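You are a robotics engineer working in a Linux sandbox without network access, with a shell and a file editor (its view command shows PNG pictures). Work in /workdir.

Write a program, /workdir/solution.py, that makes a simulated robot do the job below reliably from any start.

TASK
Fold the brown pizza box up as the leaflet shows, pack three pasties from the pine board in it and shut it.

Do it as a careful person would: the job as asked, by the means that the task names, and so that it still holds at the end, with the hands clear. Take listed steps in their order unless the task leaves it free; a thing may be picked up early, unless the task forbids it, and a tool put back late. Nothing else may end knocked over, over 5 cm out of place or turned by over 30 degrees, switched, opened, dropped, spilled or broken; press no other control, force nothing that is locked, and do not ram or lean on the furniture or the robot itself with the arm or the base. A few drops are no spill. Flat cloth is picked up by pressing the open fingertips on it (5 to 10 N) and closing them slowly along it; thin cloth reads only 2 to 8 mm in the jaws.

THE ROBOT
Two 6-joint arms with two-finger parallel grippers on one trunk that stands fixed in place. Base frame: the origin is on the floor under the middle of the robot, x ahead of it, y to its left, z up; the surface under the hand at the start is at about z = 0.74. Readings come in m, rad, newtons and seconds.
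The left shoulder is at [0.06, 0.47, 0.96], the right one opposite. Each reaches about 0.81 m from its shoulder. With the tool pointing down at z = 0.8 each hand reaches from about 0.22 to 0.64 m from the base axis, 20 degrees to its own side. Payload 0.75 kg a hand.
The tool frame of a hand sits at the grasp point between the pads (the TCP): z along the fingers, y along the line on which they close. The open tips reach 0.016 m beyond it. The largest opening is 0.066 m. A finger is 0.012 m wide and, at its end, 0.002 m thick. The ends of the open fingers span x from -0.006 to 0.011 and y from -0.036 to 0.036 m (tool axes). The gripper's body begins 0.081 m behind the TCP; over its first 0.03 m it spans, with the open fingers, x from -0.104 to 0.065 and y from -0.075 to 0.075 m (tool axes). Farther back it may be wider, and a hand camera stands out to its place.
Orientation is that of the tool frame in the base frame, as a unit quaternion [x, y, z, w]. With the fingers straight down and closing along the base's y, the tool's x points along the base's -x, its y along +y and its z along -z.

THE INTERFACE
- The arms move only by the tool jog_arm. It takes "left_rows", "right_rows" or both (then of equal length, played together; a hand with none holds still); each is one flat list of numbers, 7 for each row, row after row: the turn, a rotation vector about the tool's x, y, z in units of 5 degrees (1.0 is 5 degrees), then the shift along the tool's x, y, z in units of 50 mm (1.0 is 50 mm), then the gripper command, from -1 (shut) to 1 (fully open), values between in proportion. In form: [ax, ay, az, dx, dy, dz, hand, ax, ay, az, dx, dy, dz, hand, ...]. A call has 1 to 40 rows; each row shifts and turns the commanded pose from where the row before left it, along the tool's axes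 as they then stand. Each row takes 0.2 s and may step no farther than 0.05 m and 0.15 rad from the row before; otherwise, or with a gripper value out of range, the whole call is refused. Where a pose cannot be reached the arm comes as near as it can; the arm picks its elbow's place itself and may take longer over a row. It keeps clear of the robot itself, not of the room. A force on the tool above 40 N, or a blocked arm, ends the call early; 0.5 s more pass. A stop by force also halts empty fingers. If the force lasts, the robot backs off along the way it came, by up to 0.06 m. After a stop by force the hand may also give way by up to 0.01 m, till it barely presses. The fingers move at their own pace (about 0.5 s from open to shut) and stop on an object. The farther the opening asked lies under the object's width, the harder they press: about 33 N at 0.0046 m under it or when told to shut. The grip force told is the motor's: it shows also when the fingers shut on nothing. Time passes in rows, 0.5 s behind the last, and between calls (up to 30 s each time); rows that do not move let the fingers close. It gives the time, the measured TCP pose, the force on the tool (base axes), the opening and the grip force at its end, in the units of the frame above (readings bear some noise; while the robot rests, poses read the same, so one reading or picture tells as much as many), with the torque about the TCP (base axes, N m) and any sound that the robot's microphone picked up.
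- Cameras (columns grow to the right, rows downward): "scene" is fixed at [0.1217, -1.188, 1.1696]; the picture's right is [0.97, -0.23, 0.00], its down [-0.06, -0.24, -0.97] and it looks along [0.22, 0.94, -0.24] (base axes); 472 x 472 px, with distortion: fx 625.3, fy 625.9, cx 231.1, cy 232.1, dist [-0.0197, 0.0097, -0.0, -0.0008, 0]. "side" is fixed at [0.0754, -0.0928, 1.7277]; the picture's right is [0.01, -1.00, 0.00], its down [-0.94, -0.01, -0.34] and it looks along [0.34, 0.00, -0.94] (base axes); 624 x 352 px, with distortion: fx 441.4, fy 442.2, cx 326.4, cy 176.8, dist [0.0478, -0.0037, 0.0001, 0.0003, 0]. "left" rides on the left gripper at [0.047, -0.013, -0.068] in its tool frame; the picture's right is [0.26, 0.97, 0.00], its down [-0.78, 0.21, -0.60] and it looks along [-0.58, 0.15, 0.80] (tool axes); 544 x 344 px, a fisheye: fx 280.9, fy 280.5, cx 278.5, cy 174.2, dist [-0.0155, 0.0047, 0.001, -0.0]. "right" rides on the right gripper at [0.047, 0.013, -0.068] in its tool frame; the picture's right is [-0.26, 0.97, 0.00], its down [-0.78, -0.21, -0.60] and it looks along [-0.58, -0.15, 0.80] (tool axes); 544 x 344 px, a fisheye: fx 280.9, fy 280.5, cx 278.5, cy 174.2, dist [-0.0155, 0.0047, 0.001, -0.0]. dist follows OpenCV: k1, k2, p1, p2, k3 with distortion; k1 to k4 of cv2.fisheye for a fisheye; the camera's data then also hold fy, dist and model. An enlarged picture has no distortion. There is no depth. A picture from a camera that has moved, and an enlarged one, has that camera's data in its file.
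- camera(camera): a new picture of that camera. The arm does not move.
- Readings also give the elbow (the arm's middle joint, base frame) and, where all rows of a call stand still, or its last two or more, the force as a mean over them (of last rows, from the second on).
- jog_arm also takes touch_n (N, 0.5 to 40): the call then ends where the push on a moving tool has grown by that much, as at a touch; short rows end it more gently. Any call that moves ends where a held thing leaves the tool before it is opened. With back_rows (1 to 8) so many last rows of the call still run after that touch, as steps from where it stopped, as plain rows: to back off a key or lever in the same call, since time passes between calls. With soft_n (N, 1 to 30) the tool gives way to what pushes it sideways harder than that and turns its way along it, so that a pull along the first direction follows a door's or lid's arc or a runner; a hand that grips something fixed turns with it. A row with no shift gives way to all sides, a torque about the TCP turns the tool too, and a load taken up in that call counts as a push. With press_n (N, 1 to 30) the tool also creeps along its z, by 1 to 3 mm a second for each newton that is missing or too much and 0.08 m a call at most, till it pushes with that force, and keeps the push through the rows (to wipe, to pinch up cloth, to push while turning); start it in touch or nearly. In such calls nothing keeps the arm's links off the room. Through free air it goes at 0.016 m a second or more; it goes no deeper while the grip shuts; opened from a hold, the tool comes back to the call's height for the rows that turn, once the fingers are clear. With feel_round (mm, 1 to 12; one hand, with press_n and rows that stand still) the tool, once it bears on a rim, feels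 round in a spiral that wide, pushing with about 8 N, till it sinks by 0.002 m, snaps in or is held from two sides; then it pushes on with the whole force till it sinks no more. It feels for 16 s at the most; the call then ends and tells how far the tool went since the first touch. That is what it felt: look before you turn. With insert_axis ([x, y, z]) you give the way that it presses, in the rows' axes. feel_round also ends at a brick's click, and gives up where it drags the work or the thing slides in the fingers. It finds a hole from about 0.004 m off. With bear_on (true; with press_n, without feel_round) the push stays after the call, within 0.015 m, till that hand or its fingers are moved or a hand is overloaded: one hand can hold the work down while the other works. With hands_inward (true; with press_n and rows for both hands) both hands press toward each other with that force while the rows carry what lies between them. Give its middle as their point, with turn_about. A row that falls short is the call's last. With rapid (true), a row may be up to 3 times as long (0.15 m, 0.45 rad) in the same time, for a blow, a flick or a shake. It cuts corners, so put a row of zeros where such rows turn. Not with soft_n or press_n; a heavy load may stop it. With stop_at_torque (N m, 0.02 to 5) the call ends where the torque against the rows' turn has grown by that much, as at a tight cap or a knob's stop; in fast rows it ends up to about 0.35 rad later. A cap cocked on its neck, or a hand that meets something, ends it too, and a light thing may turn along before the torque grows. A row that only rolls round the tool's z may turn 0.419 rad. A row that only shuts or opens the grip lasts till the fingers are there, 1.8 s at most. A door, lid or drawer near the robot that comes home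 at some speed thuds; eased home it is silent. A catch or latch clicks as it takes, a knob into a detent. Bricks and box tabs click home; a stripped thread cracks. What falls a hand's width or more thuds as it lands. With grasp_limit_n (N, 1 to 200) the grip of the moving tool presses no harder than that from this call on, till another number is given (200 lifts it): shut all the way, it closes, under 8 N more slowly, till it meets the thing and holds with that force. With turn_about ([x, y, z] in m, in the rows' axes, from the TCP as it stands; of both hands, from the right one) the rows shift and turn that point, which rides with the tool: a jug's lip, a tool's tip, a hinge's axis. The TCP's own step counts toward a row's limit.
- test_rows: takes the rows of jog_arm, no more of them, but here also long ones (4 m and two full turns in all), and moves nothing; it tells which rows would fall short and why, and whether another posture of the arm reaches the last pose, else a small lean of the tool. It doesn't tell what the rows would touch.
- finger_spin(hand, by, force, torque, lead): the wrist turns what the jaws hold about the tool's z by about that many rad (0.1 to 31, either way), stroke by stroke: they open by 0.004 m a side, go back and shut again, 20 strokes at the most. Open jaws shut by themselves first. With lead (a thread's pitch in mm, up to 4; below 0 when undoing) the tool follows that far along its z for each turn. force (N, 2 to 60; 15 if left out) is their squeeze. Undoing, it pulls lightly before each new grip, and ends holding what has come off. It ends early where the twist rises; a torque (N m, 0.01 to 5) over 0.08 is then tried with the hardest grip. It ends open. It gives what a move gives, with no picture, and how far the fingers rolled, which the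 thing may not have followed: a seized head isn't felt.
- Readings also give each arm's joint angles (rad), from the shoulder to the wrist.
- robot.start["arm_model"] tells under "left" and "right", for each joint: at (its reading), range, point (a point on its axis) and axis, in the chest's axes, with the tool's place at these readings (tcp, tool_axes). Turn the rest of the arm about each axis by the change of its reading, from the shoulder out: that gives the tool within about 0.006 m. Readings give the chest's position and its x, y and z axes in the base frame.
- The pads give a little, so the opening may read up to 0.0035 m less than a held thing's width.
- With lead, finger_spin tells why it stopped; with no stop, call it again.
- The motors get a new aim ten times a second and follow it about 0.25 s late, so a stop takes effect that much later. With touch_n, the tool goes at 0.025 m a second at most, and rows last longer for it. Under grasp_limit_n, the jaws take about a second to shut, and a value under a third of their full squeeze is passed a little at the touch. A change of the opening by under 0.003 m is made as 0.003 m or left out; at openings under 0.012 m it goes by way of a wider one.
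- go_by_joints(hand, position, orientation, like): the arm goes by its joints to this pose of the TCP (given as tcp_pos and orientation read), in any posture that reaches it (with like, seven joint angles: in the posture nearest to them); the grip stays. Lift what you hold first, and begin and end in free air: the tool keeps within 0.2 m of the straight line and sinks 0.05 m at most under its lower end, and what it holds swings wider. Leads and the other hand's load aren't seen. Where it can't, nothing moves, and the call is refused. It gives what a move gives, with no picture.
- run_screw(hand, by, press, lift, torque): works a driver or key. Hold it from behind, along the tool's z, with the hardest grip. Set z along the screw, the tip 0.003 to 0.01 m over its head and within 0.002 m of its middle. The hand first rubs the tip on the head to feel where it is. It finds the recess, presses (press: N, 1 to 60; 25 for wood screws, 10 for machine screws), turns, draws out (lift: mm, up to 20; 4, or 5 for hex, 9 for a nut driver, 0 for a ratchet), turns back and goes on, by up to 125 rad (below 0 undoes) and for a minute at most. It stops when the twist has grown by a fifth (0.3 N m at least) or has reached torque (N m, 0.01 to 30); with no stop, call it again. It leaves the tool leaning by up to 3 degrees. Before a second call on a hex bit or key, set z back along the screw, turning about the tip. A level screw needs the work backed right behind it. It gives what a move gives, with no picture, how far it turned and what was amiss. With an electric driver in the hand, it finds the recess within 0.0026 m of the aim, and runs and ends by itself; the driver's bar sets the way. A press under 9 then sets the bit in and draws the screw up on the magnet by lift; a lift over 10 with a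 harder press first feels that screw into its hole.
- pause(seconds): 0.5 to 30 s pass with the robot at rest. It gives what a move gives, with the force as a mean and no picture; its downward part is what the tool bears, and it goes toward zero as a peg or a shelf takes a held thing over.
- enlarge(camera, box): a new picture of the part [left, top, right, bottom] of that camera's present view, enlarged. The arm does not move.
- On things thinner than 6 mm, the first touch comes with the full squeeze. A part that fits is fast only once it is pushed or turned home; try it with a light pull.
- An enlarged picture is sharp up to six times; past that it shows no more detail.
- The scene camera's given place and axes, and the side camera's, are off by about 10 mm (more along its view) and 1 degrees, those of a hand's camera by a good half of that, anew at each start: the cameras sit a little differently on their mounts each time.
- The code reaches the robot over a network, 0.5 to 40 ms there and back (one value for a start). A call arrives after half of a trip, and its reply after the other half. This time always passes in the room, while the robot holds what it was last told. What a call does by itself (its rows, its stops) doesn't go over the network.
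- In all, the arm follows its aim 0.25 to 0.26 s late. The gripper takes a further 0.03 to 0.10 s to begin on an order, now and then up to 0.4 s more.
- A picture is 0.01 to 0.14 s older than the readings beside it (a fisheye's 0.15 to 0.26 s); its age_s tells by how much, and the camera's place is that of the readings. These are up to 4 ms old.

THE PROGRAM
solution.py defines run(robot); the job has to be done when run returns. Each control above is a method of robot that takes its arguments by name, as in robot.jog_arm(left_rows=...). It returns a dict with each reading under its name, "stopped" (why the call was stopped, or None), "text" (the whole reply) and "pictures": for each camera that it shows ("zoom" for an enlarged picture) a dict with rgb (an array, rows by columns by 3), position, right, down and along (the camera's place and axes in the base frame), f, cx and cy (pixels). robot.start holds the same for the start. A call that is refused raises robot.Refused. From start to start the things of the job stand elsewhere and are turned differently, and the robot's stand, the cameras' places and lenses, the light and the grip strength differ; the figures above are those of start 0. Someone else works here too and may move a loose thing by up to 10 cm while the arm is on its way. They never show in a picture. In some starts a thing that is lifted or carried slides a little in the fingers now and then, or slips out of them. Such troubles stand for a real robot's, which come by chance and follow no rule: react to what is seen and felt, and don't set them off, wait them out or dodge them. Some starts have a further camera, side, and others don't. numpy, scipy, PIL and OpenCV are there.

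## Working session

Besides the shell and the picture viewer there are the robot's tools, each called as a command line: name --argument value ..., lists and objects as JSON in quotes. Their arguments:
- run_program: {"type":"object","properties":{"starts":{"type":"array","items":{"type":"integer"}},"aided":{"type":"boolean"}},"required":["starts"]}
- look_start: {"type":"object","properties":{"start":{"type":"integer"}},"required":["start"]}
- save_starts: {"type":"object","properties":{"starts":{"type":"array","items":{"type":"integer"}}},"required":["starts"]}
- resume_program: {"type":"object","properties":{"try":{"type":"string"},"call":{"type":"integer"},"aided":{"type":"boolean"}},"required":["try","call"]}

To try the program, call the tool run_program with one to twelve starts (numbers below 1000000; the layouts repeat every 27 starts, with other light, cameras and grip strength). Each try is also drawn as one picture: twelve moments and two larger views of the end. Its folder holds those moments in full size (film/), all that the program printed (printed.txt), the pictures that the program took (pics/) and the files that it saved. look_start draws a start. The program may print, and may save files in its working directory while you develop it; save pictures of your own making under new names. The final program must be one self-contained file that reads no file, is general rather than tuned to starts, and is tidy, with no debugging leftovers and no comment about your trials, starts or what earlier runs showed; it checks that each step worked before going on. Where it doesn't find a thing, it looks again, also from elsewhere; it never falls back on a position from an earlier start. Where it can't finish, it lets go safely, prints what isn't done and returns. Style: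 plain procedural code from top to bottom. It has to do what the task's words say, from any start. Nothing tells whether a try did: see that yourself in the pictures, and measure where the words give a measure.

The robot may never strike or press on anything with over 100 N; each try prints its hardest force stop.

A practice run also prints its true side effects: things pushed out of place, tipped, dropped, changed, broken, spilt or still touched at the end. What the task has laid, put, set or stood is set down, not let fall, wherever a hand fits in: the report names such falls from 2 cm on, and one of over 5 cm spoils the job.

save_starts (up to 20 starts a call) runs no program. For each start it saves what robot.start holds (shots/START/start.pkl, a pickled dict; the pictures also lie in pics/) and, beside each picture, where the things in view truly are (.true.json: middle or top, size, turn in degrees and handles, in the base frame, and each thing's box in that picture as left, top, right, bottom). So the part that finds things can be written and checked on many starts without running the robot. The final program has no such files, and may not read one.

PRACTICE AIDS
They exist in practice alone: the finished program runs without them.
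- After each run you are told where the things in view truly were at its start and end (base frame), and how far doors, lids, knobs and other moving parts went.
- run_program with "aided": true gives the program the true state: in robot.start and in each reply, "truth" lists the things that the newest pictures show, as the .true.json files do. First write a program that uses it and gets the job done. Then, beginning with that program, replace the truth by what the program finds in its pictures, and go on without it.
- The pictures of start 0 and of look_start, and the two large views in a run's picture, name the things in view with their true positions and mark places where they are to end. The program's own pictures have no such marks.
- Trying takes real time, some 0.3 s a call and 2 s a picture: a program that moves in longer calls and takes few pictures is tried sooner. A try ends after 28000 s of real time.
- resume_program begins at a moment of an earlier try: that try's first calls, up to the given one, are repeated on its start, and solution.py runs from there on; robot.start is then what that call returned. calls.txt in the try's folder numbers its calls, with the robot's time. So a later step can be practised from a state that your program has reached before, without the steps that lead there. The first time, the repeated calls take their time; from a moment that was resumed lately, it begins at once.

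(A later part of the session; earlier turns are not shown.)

```bash
cd /workdir && sed -n 1,520p solution.py
```

```text
"""Folds the pizza box as the leaflet shows, packs three pasties in it and shuts it.

Lengths are in mm and angles in degrees unless a name says otherwise. The box frame has its origin on the table
under the middle of the box's bottom, u across the box (away from the robot), v toward the lid and z up.
"""
import re

import cv2
import numpy as np
from scipy import ndimage
from scipy.spatial.transform import Rotation

HANDS = ('left', 'right')
SIDE = {'left': 1, 'right': -1}
TABLE = 740.0
OPEN = 66.0
DOWN = np.diag([-1.0, 1.0, -1.0])

NOW = {}      # the robot and its latest readings
ARM = {}      # each arm's model
AIM = {}      # what each hand was last told
EST = {}      # estimate of the arms' errors and of the box, with its covariance


class Trouble(Exception):
    """A step did not go as it should."""


def turn(axis, angle):
    x, y, z = axis
    k = np.array([[0, -z, y], [z, 0, -x], [-y, x, 0]], float)
    a = np.radians(angle)
    return np.eye(3) + np.sin(a) * k + (1 - np.cos(a)) * k @ k


def rx(angle):
    return turn((1, 0, 0), angle)


def ry(angle):
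    return turn((0, 1, 0), angle)


def rz(angle):
    return turn((0, 0, 1), angle)


def to_rotvec(matrix):
    return Rotation.from_matrix(matrix).as_rotvec()


def from_rotvec(vector):
    return Rotation.from_rotvec(vector).as_matrix()


def squared_up(matrix):
    u, _, vt = np.linalg.svd(np.array(matrix, float))
    return u @ vt


def cosd(angle):
    return np.cos(np.radians(angle))


def sind(angle):
    return np.sin(np.radians(angle))


# ---------------------------------------------------------------- the blank

def mirrored(points):
    return [(-u, v) for u, v in points]


def symmetric(points):
    return points + mirrored(points)[::-1]


def blank():
    """Panels of the flat blank: name -> (parent, point on the crease, axis of the crease, outline)."""
    panels = {
        'bottom': (None, None, None, symmetric([(91.5, -96.5), (91.5, 96.5)])),
        'front': ('bottom', (0, -96.5), (-1, 0), symmetric([(92, -144.5), (92, -96.5)])),
        'rim': ('front', (0, -144.5), (-1, 0), symmetric([(87.5, -151.4), (87.5, -144.5)])),
        'inner': ('rim', (0, -151.4), (-1, 0), symmetric(
            [(33, -196.5), (35, -199.5), (66, -199.5), (68, -196.5), (85.5, -196.5), (87.5, -151.4)])),
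        'back': ('bottom', (0, 96.5), (1, 0), symmetric([(90, 96.5), (90, 144.8)])),
        'lid': ('back', (0, 144.8), (1, 0), symmetric([(87, 144.8), (87, 328)])),
        'flap': ('lid', (0, 328), (1, 0), symmetric([(81, 328), (71, 368)])),
    }
    wall = [(91.5, -93.2), (139.5, -93.2), (139.5, 93.2), (91.5, 93.2)]
    front_ear = [(94.5, -93.2), (94.5, -153.5), (128, -153.5), (138, -133.5), (138, -93.2)]
    back_ear = [(94.5, 93.2), (94.5, 149), (128, 149), (138, 129), (138, 93.2)]
    wing = [(87, 152.5), (95, 154), (102, 158.5), (110, 165.5), (117, 175), (123, 185), (127.5, 196),
            (127.5, 305), (87, 320)]
    for s, name, side in ((-1, 'near', mirrored), (1, 'far', list)):
        panels[name] = ('bottom', (s * 91.5, 0), (0, -s), side(wall))
        panels[name + ' front ear'] = (name, (0, -93.2), (-1, 0), side(front_ear))
        panels[name + ' back ear'] = (name, (0, 93.2), (1, 0), side(back_ear))
        panels[name + ' wing'] = ('lid', (s * 87, 0), (0, -s), side(wing))
    return panels


def along_outlines(step, offset):
    """Points on all panels' outlines, with their directions and their panels' numbers."""
    points, directions, owners = [], [], []
    for i, panel in enumerate(PANELS.values()):
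        corners = np.array(panel[3], float)
        for a, b in zip(corners, np.roll(corners, -1, 0)):
            length = np.linalg.norm(b - a)
            n = max(1, round(length / step))
            for t in (np.arange(n) + offset) / n:
                points.append([*(a + t * (b - a)), 0])
                directions.append([*((b - a) / length), 0])
                owners.append(i)
    return np.array(points), np.array(directions), np.array(owners)


PANELS = blank()
NAMES = list(PANELS)
CARD = 3.0
EDGE_POINTS, EDGE_DIRECTIONS, EDGE_OWNERS = along_outlines(5, 0.5)
RING_POINTS, _, RING_OWNERS = along_outlines(8, 0)

# Where things stand in the estimate: for each arm its joints' offsets (rad), its foot's shift and its camera's
# shift and turn (rad); the box's place and yaw; the creases' angles; what is left over in a single picture.
SLOT = {'left': 0, 'right': 15, 'x': 30, 'y': 31, 'yaw': 32, **{n: 32 + i for i, n in enumerate(NAMES) if i}}
SPARE = 32 + len(NAMES)


def known(name):
    return EST['x'][SLOT[name]]


def expect(name, value=None, spread=0.0):
    """Says what one of the box's figures should now be, and how unsure that is."""
    i = SLOT[name]
    if value is None:
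        EST['P'][i, i] += spread ** 2
    else:
        EST['x'][i] = value
        EST['P'][i, :] = EST['P'][:, i] = 0
        EST['P'][i, i] = spread ** 2 + 1e-4


def box_frame(x=None):
    x = EST['x'] if x is None else x
    return rz(x[SLOT['yaw']]), np.array([x[SLOT['x']], x[SLOT['y']], TABLE])


def panel_frames(x):
    """For each panel the turn and shift that take the flat blank's points to the base frame."""
    frames = {'bottom': box_frame(x)}
    for name in NAMES[1:]:
        parent, point, axis, _ = PANELS[name]
        fold, pivot = turn((*axis, 0), x[SLOT[name]]), np.array([*point, CARD / 2])
        r, t = frames[parent]
        frames[name] = (r @ fold, r @ (pivot - fold @ pivot) + t)
    return frames


def placed(frames, points, owners):
    r = np.array([f[0] for f in frames.values()])[owners]
    t = np.array([f[1] for f in frames.values()])[owners]
    return np.einsum('nij,nj->ni', r, points) + t


# ---------------------------------------------------------------- the arms

JOINTS = [0, 1, 3, 4, 5, 6]
STIFFNESS = np.array([50, 265, 227, 20, 50, 10.0])       # N m / rad


def forward(hand, q):
    """The tool's place and turn at these joint angles, the Jacobian and the joints' places."""
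    arm = ARM[hand]
    r, t, axes, points = np.eye(3), np.zeros(3), [], []
    for axis, point, angle in zip(arm['axes'], arm['points'], q - arm['at']):
        axes.append(r @ axis)
        points.append(r @ point + t)
        step = turn(axis, np.degrees(angle))
        r, t = r @ step, t + r @ (point - step @ point)
    p, axes, points = r @ arm['p'] + t, np.array(axes), np.array(points)
    return p, r @ arm['R'], np.vstack([np.cross(axes, p - points).T, axes.T]), points


def inverse(hand, p, r, q):
    """Joint angles near q for this pose, and whether they reach it."""
    scale = np.repeat([1e-3, 1], 3)
    for _ in range(60):
        p0, r0, jacobian, _ = forward(hand, q)
        error = np.r_[p - p0, to_rotvec(r @ r0.T)] * scale
        if np.abs(error).max() < 1e-6:
            break
        j = jacobian * scale[:, None]
        step = np.linalg.solve(j.T @ j + 1e-6 * np.eye(6), j.T @ error)
        q = q + step * min(1, 0.3 / np.abs(step).max())
    low, high = ARM[hand]['range'].T
    return q, np.abs(error).max() < 1e-4 and (q > low).all() and (q < high).all()


def read_pose(hand):
    reading = NOW['reading']
    return 1000 * np.array(reading[hand + '_tcp_pos']), Rotation.from_quat(reading[hand + '_orientation']).as_matrix()


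def read_joints(hand):
    return inverse(hand, *read_pose(hand), np.array(NOW['reading'][hand + '_joint angles'])[JOINTS])[0]


def opening(hand):
    return 1000 * NOW['reading'][hand + '_width']


def true_pose(hand, q, x=None):
    """Where the tool is when the motors read q."""
    errors = (EST['x'] if x is None else x)[SLOT[hand]:]
    p, r, jacobian, _ = forward(hand, q + errors[:6])
    return p + errors[6:9], r, jacobian


def joints_for(hand, p, r, near):
    """What the motors must read for the tool to be at this pose, and whether they can."""
    errors = EST['x'][SLOT[hand]:]
    q, reached = inverse(hand, p - errors[6:9], r, near + errors[:6])
    return q - errors[:6], reached


def lead(hand, q, heading, force):
    """How far the soft joints' command has to lead against friction, weight and the force to be exerted."""
    _, _, jacobian, points = forward(hand, q)
    arm = np.hypot(*(points[4] - points[1])[:2]) / 1000 - 0.45
    forearm = np.hypot(*(points[4] - points[2])[:2]) / 1000 - 0.25
    friction = np.array([1.8, 13 + 26 * arm, 6.5 + 10 * forearm, 2.5, 2.5, 2.5])
    weight = np.array([0, -19 - 50 * arm, -7 - 40 * forearm, 0, 0, 0])
    return (heading * friction + weight + jacobian[:3].T @ force / STIFFNESS) / 1000


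def begin(robot):
    NOW.update(robot=robot, reading=robot.start, clicks=0)
    arm_spread = np.r_[np.radians([0.8, 0.5, 0.8, 2.5, 2.5, 2.5]), [3] * 3, [6] * 3, np.radians([0.5] * 3)]
    spread = np.r_[arm_spread, arm_spread, np.full(SPARE + 6 - 30, 0.01)]
    EST.update(x=np.zeros(SPARE + 6), P=np.diag(spread ** 2))
    chest = 1000 * np.array(robot.start['chest position'])
    for hand in HANDS:
        model = robot.start['arm_model'][hand]
        axes = np.array(model['axis'])[JOINTS]
        ARM[hand] = dict(at=np.array(model['at'])[JOINTS], range=np.array(model['range'])[JOINTS],
                         axes=axes / np.linalg.norm(axes, axis=1)[:, None],
                         points=1000 * np.array(model['point'])[JOINTS] + chest,
                         p=1000 * np.array(model['tcp']) + chest, R=squared_up(np.array(model['tool_axes']).T))
        p, q, still = read_pose(hand)[0], read_joints(hand), np.zeros(6)
        bias = inverse(hand, p, DOWN, q)[0] - q - lead(hand, q, still, np.zeros(3))
        AIM[hand] = dict(q=q, w=OPEN, F=np.zeros(3), heading=still, bias=bias, sent=(p, DOWN))


def aimed(hand):
    """The waypoint that a hand was last sent to."""
    p, r, _ = true_pose(hand, AIM[hand]['q'])
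    return dict(p=p, R=r, w=AIM[hand]['w'], F=AIM[hand]['F'])


def plan(paths, speed, spin):
    """Each hand's aims, row by row, through its waypoints; the hands pass their waypoints together."""
    aims = {hand: [AIM[hand]] for hand in paths}
    start = {hand: aimed(hand) for hand in paths}
    for i in range(max(map(len, paths.values()))):
        end = {hand: {**start[hand], 'rows': 1, **path[min(i, len(path) - 1)]} for hand, path in paths.items()}
        swing = {hand: to_rotvec(start[hand]['R'].T @ end[hand]['R']) for hand in paths}
        n = int(np.ceil(max(max(np.linalg.norm(end[h]['p'] - start[h]['p']) / speed, end[h]['rows'],
                                np.degrees(np.linalg.norm(swing[h])) / spin) for h in paths) - 1e-6))
        for t in np.arange(1, n + 1) / n:
            for hand in paths:
                a, b, last = start[hand], end[hand], aims[hand][-1]
                p, w, force = [a[k] + t * (np.asarray(b[k]) - a[k]) for k in 'pwF']
                q, reached = joints_for(hand, p, a['R'] @ from_rotvec(t * swing[hand]), last['q'])
                if not reached:
                    raise Trouble(f'the {hand} hand cannot reach {np.round(p)}')
                heading = np.clip(last['heading'] + (q - last['q']) / 0.001, -1, 1)
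                sent = forward(hand, q + lead(hand, q, heading, force) + last['bias'])[:2]
                aims[hand].append(dict(last, q=q, w=w, F=force, heading=heading, sent=sent, leg=i))
        start = end
    return aims


def as_rows(aims):
    """Rows for jog_arm, each with the aim that it leaves; too long a step is split."""
    rows = {hand: [] for hand in aims}
    for i in range(1, len(next(iter(aims.values())))):
        steps = {h: (a[i]['sent'][0] - a[i - 1]['sent'][0], to_rotvec(a[i - 1]['sent'][1].T @ a[i]['sent'][1]))
                 for h, a in aims.items()}
        n = int(max(max(np.linalg.norm(shift) / 49, np.linalg.norm(swing) / 0.148) for shift, swing in steps.values())) + 1
        for hand, (shift, swing) in steps.items():
            (p, r), aim = aims[hand][i - 1]['sent'], aims[hand][i]
            for _ in range(n):
                row = [*np.degrees(swing / n) / 5, *r.T @ shift / n / 50, np.clip(2 * aim['w'] / OPEN - 1, -1, 1)]
                p, r = p + shift / n, r @ from_rotvec(swing / n)
                rows[hand].append(([float(v) for v in row], dict(aim, sent=(p, r))))
    return rows


def move(speed=30, spin=7, wait=0, trim=False, carrying=False, **args):
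    """Moves the hands through their waypoints (left=[...], right=[...]) at speed mm and spin degrees a row.

    wait adds rows at rest; trim, for free air only, learns what is left of the arms' lag. Card that slides from
    between the fingers stops the robot; unless something is being carried, the move then goes on.
    """
    paths = {hand: args.pop(hand) for hand in HANDS if hand in args}
    resting = {hand: [aimed(hand)] for hand in HANDS if hand not in paths}
    rows = as_rows(plan(paths, speed, spin))
    for hand_rows in rows.values():
        row, aim = hand_rows[-1]
        hand_rows += [([0.0] * 6 + row[6:], aim)] * wait
    for first in range(0, len(next(iter(rows.values()))), 40):
        parts = {hand: hand_rows[first:first + 40] for hand, hand_rows in rows.items()}
        flat = {hand + '_rows': [v for row, _ in part for v in row] for hand, part in parts.items()}
        reply = NOW['reading'] = NOW['robot'].jog_arm(**flat, **args)
        NOW['clicks'] += sum(line.count('click') for line in reply['text'].split('\n') if 'heard' in line)
        stop = reply['stopped'] or ('out of reach' in reply['text'] and 'a pose was out of reach')
        row = re.search(r'stopped in row (\d+)', stop or '')
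        for hand, part in parts.items():
            AIM[hand] = part[min(int(row[1]), len(part)) - 1 if row else -1][1]
        if stop:
            for hand in HANDS if reply['stopped'] else parts:
                AIM[hand] = dict(AIM[hand], q=read_joints(hand), F=np.zeros(3), sent=read_pose(hand))
            if carrying or 'left the tool' not in stop:
                raise Trouble(stop)
            rest = {hand: path[min(AIM[hand]['leg'], len(path) - 1):] for hand, path in paths.items()}
            return move(speed, spin, wait, trim, **rest, **resting, **args)
    for hand in paths if trim else ():
        AIM[hand] = dict(AIM[hand], bias=AIM[hand]['bias'] + AIM[hand]['q'] - read_joints(hand))


def withdraw(hands=HANDS):
    """Lets go, draws each hand back along its fingers and lifts it, as far as that can be done."""
    for hand in hands:
        AIM[hand] = dict(AIM[hand], w=min(OPEN, opening(hand) + 16))
        loose = dict(aimed(hand), F=np.zeros(3), rows=3)
        back = loose['p'] - 50 * loose['R'][:, 2]
        for place, limit in ((loose['p'], 4), (back, 4), (np.r_[back[:2], max(back[2], TABLE + 130)], 200)):
            try:
                move(**{hand: [dict(loose, p=place)]}, speed=15, grasp_limit_n=limit)
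            except Trouble as trouble:
                print(f'Withdrawing: {trouble}')


def attempt(step, *args, hands=HANDS):
    """Runs a step and tells whether it ran through; if not, the hands withdraw so that it can be tried again."""
    try:
        step(*args)
    except Trouble as trouble:
        print(f'{step.__name__}: {trouble}')
        withdraw(hands)
        return False
    return True


def tip_offset(width, finger):
    return np.array([2.5, finger * width / 2, 16])


def at(point, r, width, finger=0, force=(0, 0, 0), rows=1, frame=None):
    """A waypoint: fingertip -1 or 1 (0: their middle) at a point of the box frame, pushing with a force."""
    axes, origin = frame or box_frame()
    return dict(p=origin + axes @ (point - r @ tip_offset(width, finger)), R=axes @ r, w=width,
                F=axes @ np.array(force, float), rows=rows)


def tip(hand, finger=0):
    """Where a fingertip is, in the box frame."""
    p, r, _ = true_pose(hand, read_joints(hand))
    axes, origin = box_frame()
    return axes.T @ (p + r @ tip_offset(opening(hand), finger) - origin)


def across(hand, tilt=0, lean=20):
    """The tool's turn with the jaws across the box, leaning toward +u by tilt and toward its own arm by lean."""
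    return ry(tilt) @ rx(-SIDE[hand] * lean) @ rz(-SIDE[hand] * 90) @ DOWN


def lengthwise(hand, tilt=0, lean=20):
    """The same with the jaws along the box."""
    return ry(tilt) @ rx(-SIDE[hand] * lean) @ DOWN


ROOM = (np.eye(3), np.array([0, 0, TABLE]))


# ---------------------------------------------------------------- seeing

# Outline of a fingertip in the hand's picture (tool x, distance from the pad, tool z), for the finger on the
# camera's side and for the other one.
FINGERTIPS = np.array([[[-11.6, 2.3, -9], [-2.7, 0, 16.4], [7.7, 0, 16.4], [12.4, 12.1, -9]],
                       [[-11.1, 2.2, -9], [-2.7, 0, 15.6], [7.7, 0, 15.6], [12.3, 11.9, -9]]])


def snapshot(hand):
    """A picture of a hand's camera, with the joints' readings and the camera's nominal mount."""
    picture = dict(NOW['robot'].camera(camera=hand)['pictures'][hand])
    p, r = read_pose(hand)
    axes = squared_up(np.array([picture['right'], picture['down'], picture['along']]).T)
    place = 1000 * np.array(picture['position'])
    if 'mount' not in ARM[hand]:
        ARM[hand]['mount'] = (r.T @ axes, r.T @ (place - p))
    mount_axes, mount_place = ARM[hand]['mount']
    r = axes @ mount_axes.T
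    picture.update(hand=hand, q=inverse(hand, place - r @ mount_place, r, read_joints(hand))[0], width=opening(hand))
    image = cv2.GaussianBlur(picture['rgb'].astype(np.float32), (0, 0), 0.7) + 4
    red, green, blue = np.moveaxis(image, -1, 0)
    colour = np.dstack([np.log(red / green), np.log(green / blue), np.log(green)])
    if 'table' not in ARM[hand]:
        ARM[hand]['table'] = np.median(colour[(colour[..., 0] < -0.08) & (colour[..., 1] > -0.04) & (green > 70)], 0)
    warm, yellow, light = np.moveaxis(colour - ARM[hand]['table'], -1, 0)
    picture['table'] = ramp(-warm, -0.14, -0.08) * ramp(yellow, -0.16, -0.1) * ramp(light, -1.1, -0.9)
    picture['card'] = ramp(warm, 0.13, 0.19) * ramp(-warm, -0.6, -0.52) * ramp(yellow, -0.05, 0.01) \
        * ramp(light, -1.05, -0.85)
    glare = ramp(green, 165, 225)
    picture['pasty'] = ramp(yellow + 0.1 * glare, 0.32, 0.38) * ramp(warm + 0.15 * glare, 0.3, 0.4) \
        * ramp(-warm, -0.85, -0.75) * ramp(light, -1.2, -1)
    picture['warmth'] = red - np.exp(ARM[hand]['table'][0]) * green
    picture['grey'] = image.mean(2)
    return picture


def ramp(value, low, high):
    return np.clip((value - low) / (high - low), 0, 1)


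def sample(image, pixels):
    return ndimage.map_coordinates(image, [pixels[..., 1], pixels[..., 0]], order=1)


def mount(hand, x):
    axes, place = ARM[hand]['mount']
    errors = x[SLOT[hand]:]
    return from_rotvec(errors[12:15]) @ axes, place + errors[9:12]


def viewpoint(picture, x):
    """The camera's axes and place, and how its shift and turn depend on the estimate."""
    hand = picture['hand']
    p, r, jacobian = true_pose(hand, picture['q'], x)
    axes, place = mount(hand, x)
    slope, i = np.zeros((6, len(x))), SLOT[hand]
    slope[:, i:i + 6] = jacobian
    slope[:3, i:i + 6] += np.cross(jacobian[3:].T, r @ place).T
    slope[:3, i + 6:i + 9], slope[:3, i + 9:i + 12], slope[3:, i + 12:i + 15] = np.eye(3), r, r
    slope[:, SPARE:] = np.eye(6)
    return (from_rotvec(x[SPARE + 3:]) @ r @ axes, p + r @ place + x[SPARE:SPARE + 3]), slope


def project(picture, view, points):
    local = (points - view[1]) @ view[0]
    radius = np.hypot(local[..., 0], local[..., 1])
    angle = np.arctan2(radius, local[..., 2])
    bent = angle * np.polyval([*picture['dist'][3::-1], 1], np.minimum(angle, 1.5) ** 2)
    return local[..., :2] * (bent / np.maximum(radius, 1e-6))[..., None] * [picture['f'], picture['fy']] \
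        + [picture['cx'], picture['cy']]


def normals_of(picture, view, points, directions):
    """Unit normals of edges in the picture."""
    d = project(picture, view, points + 0.1 * directions) - project(picture, view, points)
    return np.c_[d[:, 1], -d[:, 0]] / np.maximum(np.linalg.norm(d, axis=1), 1e-9)[:, None]


def pull(picture, view, points, normals):
    """How many pixels each point moves along its normal for a mm along x, y and z."""
    pixels = project(picture, view, points)
    return np.stack([((project(picture, view, points + 0.1 * e) - pixels) * normals).sum(1) * 10 for e in np.eye(3)], 1)


def peak(values):
    """Place of each row's largest value, to a fraction of a step."""
    i, j = np.arange(len(values)), np.clip(np.argmax(values, 1), 1, values.shape[1] - 2)
    before, here, after = values[i, j - 1], values[i, j], values[i, j + 1]
    return j + np.clip(0.5 * (before - after) / np.minimum(before - 2 * here + after, -1e-3), -1, 1), here


def improve(x, errors, slope, scale):
    """One robust step of the estimate toward zero errors; gives the new estimate and its covariance."""
    weights = 1 / (1 + (errors / scale) ** 2) / (2 * scale) ** 2
    gain = np.eye(len(x)) + EST['P'] @ slope.T @ (slope * weights[:, None])
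    covariance = np.linalg.solve(gain, EST['P'])
    return EST['x'] + covariance @ slope.T @ (weights * (slope @ (x - EST['x']) - errors)), (covariance + covariance.T) / 2


def fit_mount(picture):
    """Finds where the camera sits on its hand from the fingertips in its picture."""
    hand = picture['hand']
    points, directions, middles = [], [], []
    for outline, side in zip(FINGERTIPS, (-SIDE[hand], SIDE[hand])):
        corners = (outline + [0, picture['width'] / 2, 0]) * [1, side, 1]
        for a, b in zip(corners, corners[1:]):
            for t in np.linspace(0.12, 0.88, 8):
                points.append(a + t * (b - a))
                directions.append((b - a) / np.linalg.norm(b - a))
                middles.append(corners.mean(0))
    points, x, i = np.array(points), EST['x'].copy(), SLOT[hand] + 9
    view = mount(hand, x)
    normals = normals_of(picture, view, points, np.array(directions))
    outward = project(picture, view, points) - project(picture, view, np.array(middles))
    normals *= np.sign((outward * normals).sum(1))[:, None]
    shifts = np.mgrid[-18:19, -18:19, -18:19].reshape(3, -1).T
    pixels, light = project(picture, view, points[::2] - shifts[:, None]), np.log(picture['grey'] + 16)
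    contrast = sample(light, pixels + 2.5 * normals[::2]) - sample(light, pixels - 2.5 * normals[::2])
    score = np.minimum(contrast, 0.5).mean(1)
    if score.max() < 0.3:
        return False
    x[i:i + 3] += shifts[np.argmax(score)]
    for reach in (5, 4, 3, 2, 2):
        view = mount(hand, x)
        steps = np.arange(-reach - 0.5, reach + 0.6, 0.5)
        line = sample(picture['grey'], project(picture, view, points)[:, None] + steps[:, None] * normals[:, None])
        where, rise = peak(line[:, 2:] - line[:, :-2])
        g, slope = pull(picture, view, points, normals), np.zeros((len(points), len(x)))
        slope[:, i:i + 6] = -np.c_[g, np.cross(points - view[1], g)]
        x, covariance = improve(x, (reach - where / 2)[rise > 6], slope[rise > 6], reach / 4)
    EST.update(x=x, P=covariance)
    return True
```

```bash
cd /workdir && sed -n 520,1000p solution.py
```

```text
    return True


def shadow(picture, view, frames):
    """The pixels that the box should cover."""
    mask = np.zeros(picture['grey'].shape, np.uint8)
    for z in (0, CARD):
        pixels = project(picture, view, placed(frames, RING_POINTS + [0, 0, z], RING_OWNERS))
        for i in range(len(NAMES)):
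            cv2.fillPoly(mask, [np.round(pixels[RING_OWNERS == i] * 8).astype(np.int32)], 1, shift=3)
    return cv2.morphologyEx(mask, cv2.MORPH_CLOSE, np.ones((3, 3), np.uint8)).astype(np.float32)


def silhouette(picture, view, frames):
    """Points of the blank that should stand against the table, with their panels, pixels and outward normals."""
    mask = shadow(picture, view, frames)
    faces = [EDGE_POINTS + [0, 0, z] for z in (0, CARD)]
    low, high = [placed(frames, face, EDGE_OWNERS) for face in faces]
    normals = normals_of(picture, view, high, placed(frames, faces[1] + EDGE_DIRECTIONS, EDGE_OWNERS) - high)
    a, b = project(picture, view, low), project(picture, view, high)
    half = np.abs(((a - b) * normals).sum(1))[:, None] / 2
    covered = [np.max([sample(mask, (a + b) / 2 + s * normals * (half + d)) for d in (2, 4)], 0) for s in (1, -1)]
    normals *= np.where(covered[0] < covered[1], 1, -1)[:, None]
    upper = (((b - a) * normals).sum(1) > 0)[:, None]
    pixels = np.where(upper, b, a)
    keep = (np.min(covered, 0) < 0.1) & (pixels > 5).all(1) & (pixels < np.array(mask.shape[::-1]) - 6).all(1)
    return np.where(upper, faces[1], faces[0])[keep], EDGE_OWNERS[keep], pixels[keep], normals[keep]


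def card_edges(picture, pixels, normals, reach):
    """How far along each normal the card gives way to the table, and whether it does."""
    steps = np.arange(-reach - 4, reach + 5)
    lines = pixels[:, None] + steps[:, None] * normals[:, None]
    card, table, warmth = [sample(picture[k], lines) for k in ('card', 'table', 'warmth')]
    inside = card[:, 1:-7] + np.maximum(card[:, :-8], card[:, 2:-6])
    plausible = np.minimum(inside, table[:, 6:-2] + table[:, 7:-1]) > 1.2
    drop = warmth[:, 3:-5] - warmth[:, 5:-3]
    where, strength = peak(plausible * drop * np.exp(-0.5 * (steps[4:-4] / reach) ** 2))
    return where - reach, strength > 2.5


def box_slope(picture, x, frames, points, owners, normals):
    """How the edges' pixels move with the estimate."""
    view, camera = viewpoint(picture, x)
    g = pull(picture, view, points, normals)
    slope = -np.c_[g, np.cross(points - view[1], g)] @ camera
    slope[:, SLOT['x']], slope[:, SLOT['y']] = g[:, 0], g[:, 1]
    slope[:, SLOT['yaw']] = np.radians(np.cross(points - frames['bottom'][1], g)[:, 2])
    for i, name in enumerate(NAMES):
        rows = owners == i
        while name != 'bottom':
            parent, point, axis, _ = PANELS[name]
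            r, t = frames[parent]
            arms = points[rows] - r @ [*point, CARD / 2] - t
            slope[rows, SLOT[name]] = np.radians(np.cross(arms, g[rows]) @ r @ [*axis, 0])
            name = parent
    return slope


def fit_box(picture, x, reaches):
    """Fits the estimate to the card's outline; gives it, its covariance and how many edges agree and disagree."""
    for reach in reaches:
        view, frames = viewpoint(picture, x)[0], panel_frames(x)
        flat, owners, pixels, normals = silhouette(picture, view, frames)
        offsets, found = card_edges(picture, pixels, normals, reach)
        goals = (pixels + offsets[:, None] * normals)[found]
        for _ in range(3):
            frames = panel_frames(x)
            points = placed(frames, flat[found], owners[found])
            errors = ((project(picture, viewpoint(picture, x)[0], points) - goals) * normals[found]).sum(1)
            slope = box_slope(picture, x, frames, points, owners[found], normals[found])
            x, covariance = improve(x, errors, slope, max(0.7, reach / 5))
    wrong = (sample(picture['table'], pixels - 4 * normals) > 0.7) | (sample(picture['card'], pixels + 4 * normals) > 0.7)
    return x, covariance, int((np.abs(errors) < 1.5).sum()), int(wrong.sum())


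def guesses(picture, around, yaws):
    """The likeliest place of the box within around mm of where it was thought to be, from a view onto the table."""
    x, cell, size, view = EST['x'].copy(), 4, 105, viewpoint(picture, EST['x'])[0]
    half, eye, middle = around // cell + size, view[1], box_frame()[1][:2]
    grid = np.mgrid[-half:half + 1, -half:half + 1].T * cell + middle
    pixels = project(picture, view, np.dstack([grid, np.full(grid.shape[:2], TABLE)]))
    seen = sample(picture['card'] - picture['table'], pixels).astype(np.float32)
    best = []
    for yaw in yaws:
        x[SLOT['yaw']] = yaw
        points = placed(panel_frames(x), RING_POINTS, RING_OWNERS)
        nearness = np.minimum((points[:, 2:] - TABLE) / (eye[2] - TABLE), 0.8)
        cast = (eye[:2] + (points[:, :2] - eye[:2]) / (1 - nearness) - middle) / cell + size
        high, low = np.zeros((2, 2 * size + 1, 2 * size + 1), np.uint8)
        for i in range(len(NAMES)):
            layer = high if points[RING_OWNERS == i, 2].max() > TABLE + 70 else low
            cv2.fillPoly(layer, [np.round(cast[RING_OWNERS == i] * 8).astype(np.int32)], 1, shift=3)
        rim = cv2.dilate(low, np.ones((11, 11), np.uint8)) > cv2.dilate(high, np.ones((15, 15), np.uint8))
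        pattern = np.where(low > 0, 0.5, -1.0 * rim).astype(np.float32)
        _, score, _, (i, j) = cv2.minMaxLoc(cv2.matchTemplate(seen, pattern, cv2.TM_CCORR))
        best.append((score, *grid[j + size, i + size], yaw))
    return max(best)[1:]


def look(picture, search=None):
    """Updates the estimate from a picture of a hand's camera; gives a score, 0 if the box was not recognised."""
    hand = picture['hand']
    if not ARM[hand].get('mounted'):
        ARM[hand]['mounted'] = fit_mount(picture)
    i, before = SLOT[hand], dict(EST)
    EST.update(x=EST['x'].copy(), P=EST['P'].copy())
    EST['P'][i:i + 9, i:i + 9] += np.diag(np.r_[np.radians([0.03, 0.03, 0.03, 0.1, 0.1, 0.1]), [0.3] * 3] ** 2)
    EST['x'][SPARE:], EST['P'][SPARE:], EST['P'][:, SPARE:] = 0, 0, 0
    EST['P'][SPARE:, SPARE:] = np.diag(np.r_[[0.5] * 3, np.radians([0.12] * 3)] ** 2)
    if search:
        for name, value, spread in zip(('x', 'y', 'yaw'), guesses(picture, *search), (30, 30, 8)):
            expect(name, value, spread)
    x, covariance, agree, disagree = fit_box(picture, EST['x'], (40, 30, 20, 12, 8, 5, 3, 3))
    recognised = agree >= 40 and disagree < 0.5 * agree
    EST.update(dict(x=x, P=covariance) if recognised else before)
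    return recognised * (agree - 2 * disagree)


# ---------------------------------------------------------------- finding and placing the blank

def mirror_pose(hand, x, y, z, r, width=OPEN):
    """A waypoint in the room, y being counted toward the hand's own side."""
    return at(np.array([x, SIDE[hand] * y, z]), r, width, frame=ROOM)


def survey():
    """Looks at the blank from several postures, which also tells how the arms differ from their readings."""
    expect('x', 400)
    expect('y', 0)
    for x, y, z in ((330, 160, 230), (420, 150, 270), (330, 280, 270)):
        move(**{h: [mirror_pose(h, x, y, z, lengthwise(h, 0, 10))] for h in HANDS}, wait=2, trim=True)
        if any(look(snapshot(hand), (220, range(-60, 61, 4))) for hand in HANDS):
            break
    else:
        raise Trouble('the blank was not found')
    look(snapshot('right'))
    for x, y, z, tilt, lean in ((400, 200, 170, 0, 0), (350, 170, 110, -30, 10),
                                (430, 170, 100, 25, 20), (390, 170, 70, 0, 10)):
        move(**{h: [mirror_pose(h, x, y, z, across(h, tilt, lean))] for h in HANDS}, wait=2, trim=True)
        for hand in HANDS:
            look(snapshot(hand))


def together(*waypoints):
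    """Turns a list of {hand: waypoint} into each hand's list of waypoints."""
    return {hand: [w[hand] for w in waypoints] for hand in waypoints[0]}


def loosen(shift=10, yaw=4):
    """The box has been handled, so it may have moved."""
    for name, spread in (('x', shift), ('y', shift), ('yaw', yaw)):
        expect(name, spread=spread)


def misplaced(x, y, shift, yaw):
    return np.hypot(known('x') - x, known('y') - y) > shift or abs(known('yaw')) > yaw


def stroke(step):
    """Presses a fingertip of each hand on the blank and moves both by this step in x, y and yaw.

    The left hand leans away from the robot where it can, or its soft joints would dig the finger in.
    """
    spots = {'left': np.array([0, 230, 0]), 'right': np.array([0, -60, 0])}
    here = np.array([known('x'), known('y'), known('yaw')])
    start, end = [(rz(p[2]), np.array([*p[:2], TABLE])) for p in (here, here + step)]
    ways = {h: end[0] @ spot + end[1] - start[0] @ spot - start[1] for h, spot in spots.items()}
    reach = max((axes @ spots['left'] + origin)[0] for axes, origin in (start, end))
    turns = {'left': across('left', np.interp(reach, (440, 560), (18, 0)), 0), 'right': across('right')}

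    def tips(z, frame, push=0, drag=0, rows=1):
        return {h: dict(at(spot + [0, 0, z], turns[h], 0, frame=frame, rows=rows),
                        F=push * (drag * ways[h] / max(np.linalg.norm(ways[h]), 10) - [0, 0, 1]))
                for h, spot in spots.items()}

    move(**together(tips(70, start), tips(20, start)), wait=1, trim=True)
    move(**together(tips(3, start), tips(3, start, 7, rows=2), tips(3, start, 7, 0.6), tips(3, end, 7, 0.6)),
         speed=8, spin=2, wait=1)
    move(**together(tips(3, end), tips(25, end)), speed=15)


def slide_blank(x, y):
    """Slides the flat blank, stroke by stroke, till it lies square to the robot at x, y."""
    for _ in range(10):
        if not misplaced(x, y, 8, 2.5):
            return
        step = np.array([x - known('x'), y - known('y'), -known('yaw')])
        step *= min(1.25, 100 / (np.hypot(*step[:2]) + 4 * abs(step[2])))
        attempt(stroke, step)
        move(**{h: [mirror_pose(h, x, 170 + SIDE[h] * y, 130, across(h, 0, 5))] for h in HANDS}, wait=2, trim=True)
        for name, change, spread in zip(('x', 'y', 'yaw'), 0.75 * step, (20, 20, 8)):
            expect(name, known(name) + change, spread)
        if not judge([snapshot(hand) for hand in HANDS[::-1]], (), 0, (120, known('yaw') + np.arange(-24, 25, 4))):
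            inspect()
    raise Trouble('the blank does not slide')


# ---------------------------------------------------------------- the side walls and their ears

def other(hand):
    return 'left' if hand == 'right' else 'right'


def wall_name(s):
    return 'far' if s > 0 else 'near'


def ear_name(s, end):
    return wall_name(s) + (' back ear' if end > 0 else ' front ear')


def lookout(hand, rise=0):
    """Where a hand looks at the box from; a raised lid calls for higher places."""
    x, y = np.clip(known('x'), 330, 435), max(SIDE[hand] * known('y'), -30)
    if known('back') < 15:
        return mirror_pose(hand, x - 35, y + 170, 130 + rise, across(hand, 0, 5))
    if known('lid') > 20:
        return mirror_pose(hand, x - 35, y + 250 + SIDE[hand] * 70, 190 + rise, across(hand, 0, 10))
    if hand == 'right':
        return mirror_pose(hand, x - 15, y + 10 + rise, 200 + rise, across(hand, 0, 15))
    return mirror_pose(hand, x - 40, y + 300 - rise, 300, lengthwise(hand, 0, 20))


def judge(pictures, outcomes, spread, search=None):
    """Keeps the outcome (crease -> angle) that fits the pictures best; tells whether all of them agree with it."""
    before, fits = dict(EST), []
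    for outcome in outcomes or [{}]:
        EST.update(x=before['x'].copy(), P=before['P'].copy())
        for name, angle in outcome.items():
            expect(name, angle, spread)
        scores = [look(picture, None if i else search) for i, picture in enumerate(pictures)]
        if min(scores) > 0:
            fits.append((sum(scores), dict(EST)))
    EST.update(max(fits, key=lambda fit: fit[0], default=(0, before))[1])
    return bool(fits)


def inspect(*outcomes, spread=10):
    """Looks at the box with both hands; if it is not where it should be, searches for it, also from higher up."""
    for rise in (0, 60):
        move(**{h: [lookout(h, rise)] for h in HANDS}, wait=2, trim=True)
        loosen(6, 3)
        pictures, search = [snapshot(hand) for hand in HANDS], (140, known('yaw') + np.arange(-32, 33, 4))
        if judge(pictures, outcomes, spread) or judge(pictures[::-1], outcomes, spread, search):
            return
    raise Trouble('the box was not recognised')


def prise_wall(s, hand):
    """Pinches a flat side wall between its edge and the bottom and rolls the hand, so that the wall stays raised.

    The other hand lifts the edge first, which lets this hand take it well up on the pad.
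    """
    helper = other(hand)
    leans, pushes = {hand: 16 - 4 * s, helper: 25 + 5 * s}, {hand: 15 + 3 * s, helper: 13 + 5 * s}

    def pinch(h, z, roll, width, force=0, grip=None, u=81, rows=1):
        waypoint = at(np.array([s * u, SIDE[h] * 72, z + 5 * sind(leans[h]) + roll / 12]), across(h, -s * roll, leans[h]),
                      width, -s * SIDE[h], (0, 0, -force), rows)
        return dict(waypoint, w=grip or width)

    move(**{h: [pinch(h, 70, -2.5, 64), pinch(h, 15, -2.5, 64)] for h in HANDS}, wait=1, trim=True)
    move(**{h: [pinch(h, 2, -2.5, 64), pinch(h, 2, -2.5, 64, pushes[h] if h == helper else 6, rows=2)]
            for h in HANDS}, speed=10)
    move(**{helper: [pinch(helper, 2, -2.5, 59, pushes[helper], 44)]}, wait=4, grasp_limit_n=10)
    move(**{helper: [pinch(helper, 2, 6.5, 59, pushes[helper], 44)],
            hand: [pinch(hand, 2, 0, 64, 6), pinch(hand, 2, 0, 64, pushes[hand])]}, spin=2.5)
    move(**{hand: [pinch(hand, 2, 0, 57, pushes[hand], 42)]}, wait=4, grasp_limit_n=13)
    eased = opening(helper) + 3
    move(**{helper: [pinch(helper, 2, 6.5, 59, min(12, pushes[helper]), eased)]}, wait=1)
    u = 81
    for roll in (12, 26, 40):
        move(**{hand: [pinch(hand, 2, roll, opening(hand), pushes[hand] - 3, 42, u)]}, spin=3, wait=8 * (roll == 40))
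        u = np.clip(s * tip(hand, -s * SIDE[hand])[0], 81, 88)
    width = opening(hand)
    move(**{hand: [pinch(hand, 2, 40, width, u=u), pinch(hand, 20, 40, width, u=u), pinch(hand, 60, 0, OPEN)]}, speed=10)
    move(**{helper: [pinch(helper, 2, 6.5, 59, 0, eased), pinch(helper, 20, 6.5, 59, 0, eased), pinch(helper, 60, 0, OPEN)],
            hand: [pinch(hand, 60, 0, OPEN)]}, grasp_limit_n=200)


def sweep_wall(s, hand, force):
    """Hooks a fingertip under a raised side wall and holds the wall folded far over, for it springs back."""
    helper, lean, tilt = other(hand), 21.5 + 6.5 * s, 15.5 - 2.5 * s

    def hook(u, z, push=(0, 0, 0), rows=1):
        return at(np.array([s * u, SIDE[hand] * 85, z + 5 * sind(lean)]), across(hand, s * tilt, lean),
                  OPEN, s * SIDE[hand], push, rows)

    def hold(z, down=0, outward=0):
        return at(np.array([-s * 10, SIDE[helper] * 15, z + 2.5]), across(helper, 0, 30), 0, 0, (s * outward, 0, -down))

    def fold(angle, radius, gap, inward, up, rows=1):
        u, z = 91.5 + radius * cosd(angle) + gap * sind(angle), 1.5 + radius * sind(angle) - gap * cosd(angle)
        return {hand: hook(u, z, (-s * inward, 0, up), rows), helper: hold(2, 18, 0.6 * inward)}

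    move(**{helper: [hold(90), hold(15)], hand: [hook(150, 70), hook(150, 15)]}, wait=1, trim=True)
    move(**{helper: [hold(2), dict(hold(2, 18), rows=2)], hand: [hook(148, 3), hook(136, 3)]}, speed=8)
    arc = ((20, 43, 10, 4, 1), (30, 42, 9, 6, 3), (45, 39, 6, 6, 4), (60, 35, 3, 6, 3), (80, 32, 2, 6, 1),
           (100, 32, 2, 7, -1), (120, 33, 2, 7, -4), (135, 35, 2, 6, -6), (143, 36, 2, 5, -force, 2))
    move(**together(*[fold(*step) for step in arc]), speed=5, wait=40)
    spring = {angle: np.clip((angle - 90) * 0.08, 0, 6) for angle in range(145, 60, -20)}
    move(**together(*[fold(a, 32, 2, push * sind(a), push * cosd(a)) for a, push in spring.items()]), speed=10)
    move(**{hand: [hook(115, 45), hook(115, 90)]})
    move(**{helper: [hold(2), hold(90)]})


def raise_wall(s):
    """Folds a side wall up, with the blank at the distance from the robot at which the hands can do so."""
    name, hand, force = wall_name(s), 'left' if s > 0 else 'right', 9
    for _ in range(8):
        if known(name) > 82:
            return
        (shift_box if s > 0 else slide_blank)(416 - 23 * s, 20)
        if known(name) < 14:
            attempt(prise_wall, s, hand)
            inspect({name: 25}, {name: 0})
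        else:
            attempt(sweep_wall, s, hand, force)
            inspect({name: 85, ear_name(s, -1): -10, ear_name(s, 1): -10}, {name: known(name)})
            force = min(force + 4, 18)
    raise Trouble(f'the {name} side wall does not stay up')


def on_wall(hand, s, z=24, width=0, force=(0, 0, 0), pitch=0, rows=1):
    """A waypoint for the hand that holds the box by a side wall, leaving room for the other hand."""
    v = SIDE[hand] * (55 if known('front') < 80 else 45)
    return at(np.array([s * 92, v, z]), across(hand, s, 22 + pitch), width, 0, force, rows)


def check_grip(hand, what, layers=1):
    if abs(opening(hand) - layers * CARD) > 2.1:
        raise Trouble(f'{what} is not in the jaws')


def hold_wall(hand, s, force=12):
    """Takes hold of a side wall from above and presses the box onto the table with it."""
    move(**{hand: [on_wall(hand, s, width=44), on_wall(hand, s, rows=3)]}, speed=12, wait=2)
    check_grip(hand, f'the {wall_name(s)} side wall')
    move(**{hand: [on_wall(hand, s, force=(0, 0, -force), rows=2)]})


def release_wall(hand, s):
    move(**{hand: [on_wall(hand, s), on_wall(hand, s, width=30, rows=3), on_wall(hand, s, 90, 30)]}, speed=15)


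def shift_box(x, y):
    """Slides the box by a side wall till it stands square to the robot at x, y."""
    hand = 'left' if known('back') < 15 else 'right'

    def drag(s):
        aside = {'right': [mirror_pose('right', 350, 260, 160, across('right', 0, 5))]} if hand == 'left' else {}
        move(**{hand: [on_wall(hand, s, z, 44) for z in (130, 65)]}, **aside, wait=1, trim=True)
        hold_wall(hand, s, 0)
        for name, value in (('x', x), ('y', y), ('yaw', 0)):
            expect(name, value)
        move(**{hand: [on_wall(hand, s)]}, speed=8, spin=2, wait=1)
        release_wall(hand, s)

    for _ in range(5):
        if not misplaced(x, y, 12, 4):
            return
        attempt(drag, 1 if known('x') < 350 and known('far') > 75 else -1)
        inspect()
    raise Trouble('the box does not slide')


def sweep_ear(s, end):
    """Leads an ear round its crease with one finger and squeezes it toward its wall, which the other hand holds."""
    hand = 'left' if end > 0 else 'right'
    helper, r = other(hand), across(hand, 0, 28)

    def finger(angle, z=22, radius=37, force=0):
        u = 93 - radius * sind(angle)
        return at(np.array([s * u, end * (93.2 + radius * cosd(angle)), z]), r, np.clip(113 - u, 20, OPEN),
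                  -s * SIDE[hand], force * np.array([-s * cosd(angle), -end * sind(angle), 0]))

    def squeeze(width, u):
        return at(np.array([s * u, end * 63, 22]), r, width)

    start = min(known(ear_name(s, end)), 0) - 35
    move(**{hand: [finger(start, 85, 48), finger(start, 65, 48)],
            helper: [on_wall(helper, s, z, 44) for z in (90, 65)]}, wait=1, trim=True)
    hold_wall(helper, s)
    move(**{hand: [finger(start, 22, 48)]}, speed=12)
    arc = [finger(angle, force=1.5) for angle in range(-40, 141, 20)]
    move(**{hand: arc + [squeeze(36, 88), squeeze(18 - 4 * end, 88 + end)]}, speed=7, wait=1)
    move(**{hand: [squeeze(50, 83), finger(120), finger(100), finger(80), finger(60), finger(60, 85)]}, speed=12)
    release_wall(helper, s)


def fold_ear(s, end):
    name = ear_name(s, end)
    for _ in range(3):
        shift_box(402 - 8 * s, 20)
        attempt(sweep_ear, s, end)
        inspect({name: 86 + 3 * end}, {name: known(name)}, spread=4)
        if known(name) > 65:
            return
    raise Trouble(f'the {name} does not stay folded')


# ---------------------------------------------------------------- the front wall

def front_finger(finger, v, z, lean, width, push=(0, 0)):
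    """Both hands' waypoints: a right fingertip (-1 outer, 1 inner) at work, the left hand holding the box against it."""
    return {'right': at(np.array([-35, v, z]), lengthwise('right', 0, lean), width, finger, (0, *push)),
            'left': on_wall('left', -1, force=(0, -0.6 * push[0], -14))}


def lift_front():
    """Tips the box by its near wall, slips a finger under the front edge and sweeps the front wall up."""
    def hook(v, z, push=(0, 0)):
        return front_finger(-1, v, z, 35, OPEN, push)

    move(left=[on_wall('left', -1, z, 44) for z in (90, 65)],
         right=[hook(-214, z)['right'] for z in (90, 45)], wait=1, trim=True)
    hold_wall('left', -1, 0)
    move(left=[on_wall('left', -1, 34, pitch=6)], right=[hook(-214, 5)['right']], speed=8, spin=2, wait=1)
    move(right=[hook(-182, 5)['right']], speed=8)
    move(left=[on_wall('left', -1), on_wall('left', -1, force=(0, 0, -14), rows=2)], speed=4, spin=2)
    move(**together(hook(-160, 7, (2, 0)), hook(-138, 12, (2, 0)), hook(-125, 25, (3, 2)), hook(-112, 36, (4, 1)),
                    hook(-103, 38, (4, 0))), speed=6, wait=12)
    move(**together(hook(-125, 30), hook(-160, 35), hook(-200, 45), hook(-235, 60)), speed=12)


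def roll_front():
    """Rolls the inner wall over the ears with one finger, while the other one keeps the front wall up."""
    if known('rim') < 25:
        path = [(1, -200, 54, 25, 24), (1, -160, 54, 25, 24), (1, -130, 62, 25, 30, (2, 0)), (1, -115, 72, 25, 40, (2, 0)),
                (1, -100, 78, 27, 50, (2, 0)), (1, -80, 73, 30, 54, (3, -2)), (1, -72, 64, 30, 52, (2, -3))]
    else:
        path = [(-1, -200, 30, 45, 60), (-1, -170, 22, 45, 60), (-1, -125, 25, 45, 60, (2, 0)),
                (-1, -100, 30, 42, 56, (3, 0))]
    path += [(1, -62, 55, 27, 44, (2, -4)), (1, -61, 42, 20, 42, (1, -4)), (1, -65, 31, 10, 36, (0, -3)),
             (1, -70, 24, 2, 30, (0, -1))]
    move(**together(*[front_finger(*step) for step in path[:2]]), speed=15)
    move(**together(*[front_finger(*step) for step in path[2:]]), speed=6, spin=3)


def lock_front():
    """Pinches the doubled wall and rocks the hand: one way drags the tabs over the bottom, the other into their slots."""
    def pinch(z, width, lean, grip=None, rows=1):
        waypoint = at(np.array([-35, -98, z]), lengthwise('right', 0, lean), width, -1, rows=rows)
        return dict(waypoint, w=width if grip is None else grip)

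    move(right=[pinch(22, 35, -5), pinch(14, 33, -5), pinch(5, 31, -5)], speed=4, wait=1)
    move(right=[pinch(6, 26, -5, 0, 2)], wait=6)
    clicks = NOW['clicks']
    for _ in range(5):
        for lean in (2, 9, 1, -7):
            move(right=[pinch(7, opening('right'), lean, 0)], spin=2, wait=3)
        if NOW['clicks'] > clicks:
            break
    move(right=[pinch(7, 9, -2, 0), dict(pinch(7, 9, -2), w=36, rows=3), dict(pinch(90, 9, 0), w=36)], speed=15)


def press_rim():
    """Presses on top of the front wall, which clicks the tabs into their slots."""
    def finger(z, force=0, rows=1):
        return at(np.array([0, -90, z]), across('right', 0, 0), 0, 0, (0, 0, -force), rows)

    move(right=[finger(90), finger(62)], wait=1, trim=True)
    move(right=[finger(52), finger(51, 24, 6)], speed=5, wait=2)
    move(right=[finger(52), finger(90)])


def close_front():
    if known('front') < 25:
        lift_front()
    else:
        move(left=[on_wall('left', -1, z, 44) for z in (90, 65)],
             right=[front_finger(1, -200, 90, 25, 24)['right']], wait=1, trim=True)
        hold_wall('left', -1)
    roll_front()
    lock_front()
    release_wall('left', -1)


def fold_front():
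    locked, sprung = dict(front=90, rim=90, inner=90), dict(front=52, rim=52, inner=60)
```

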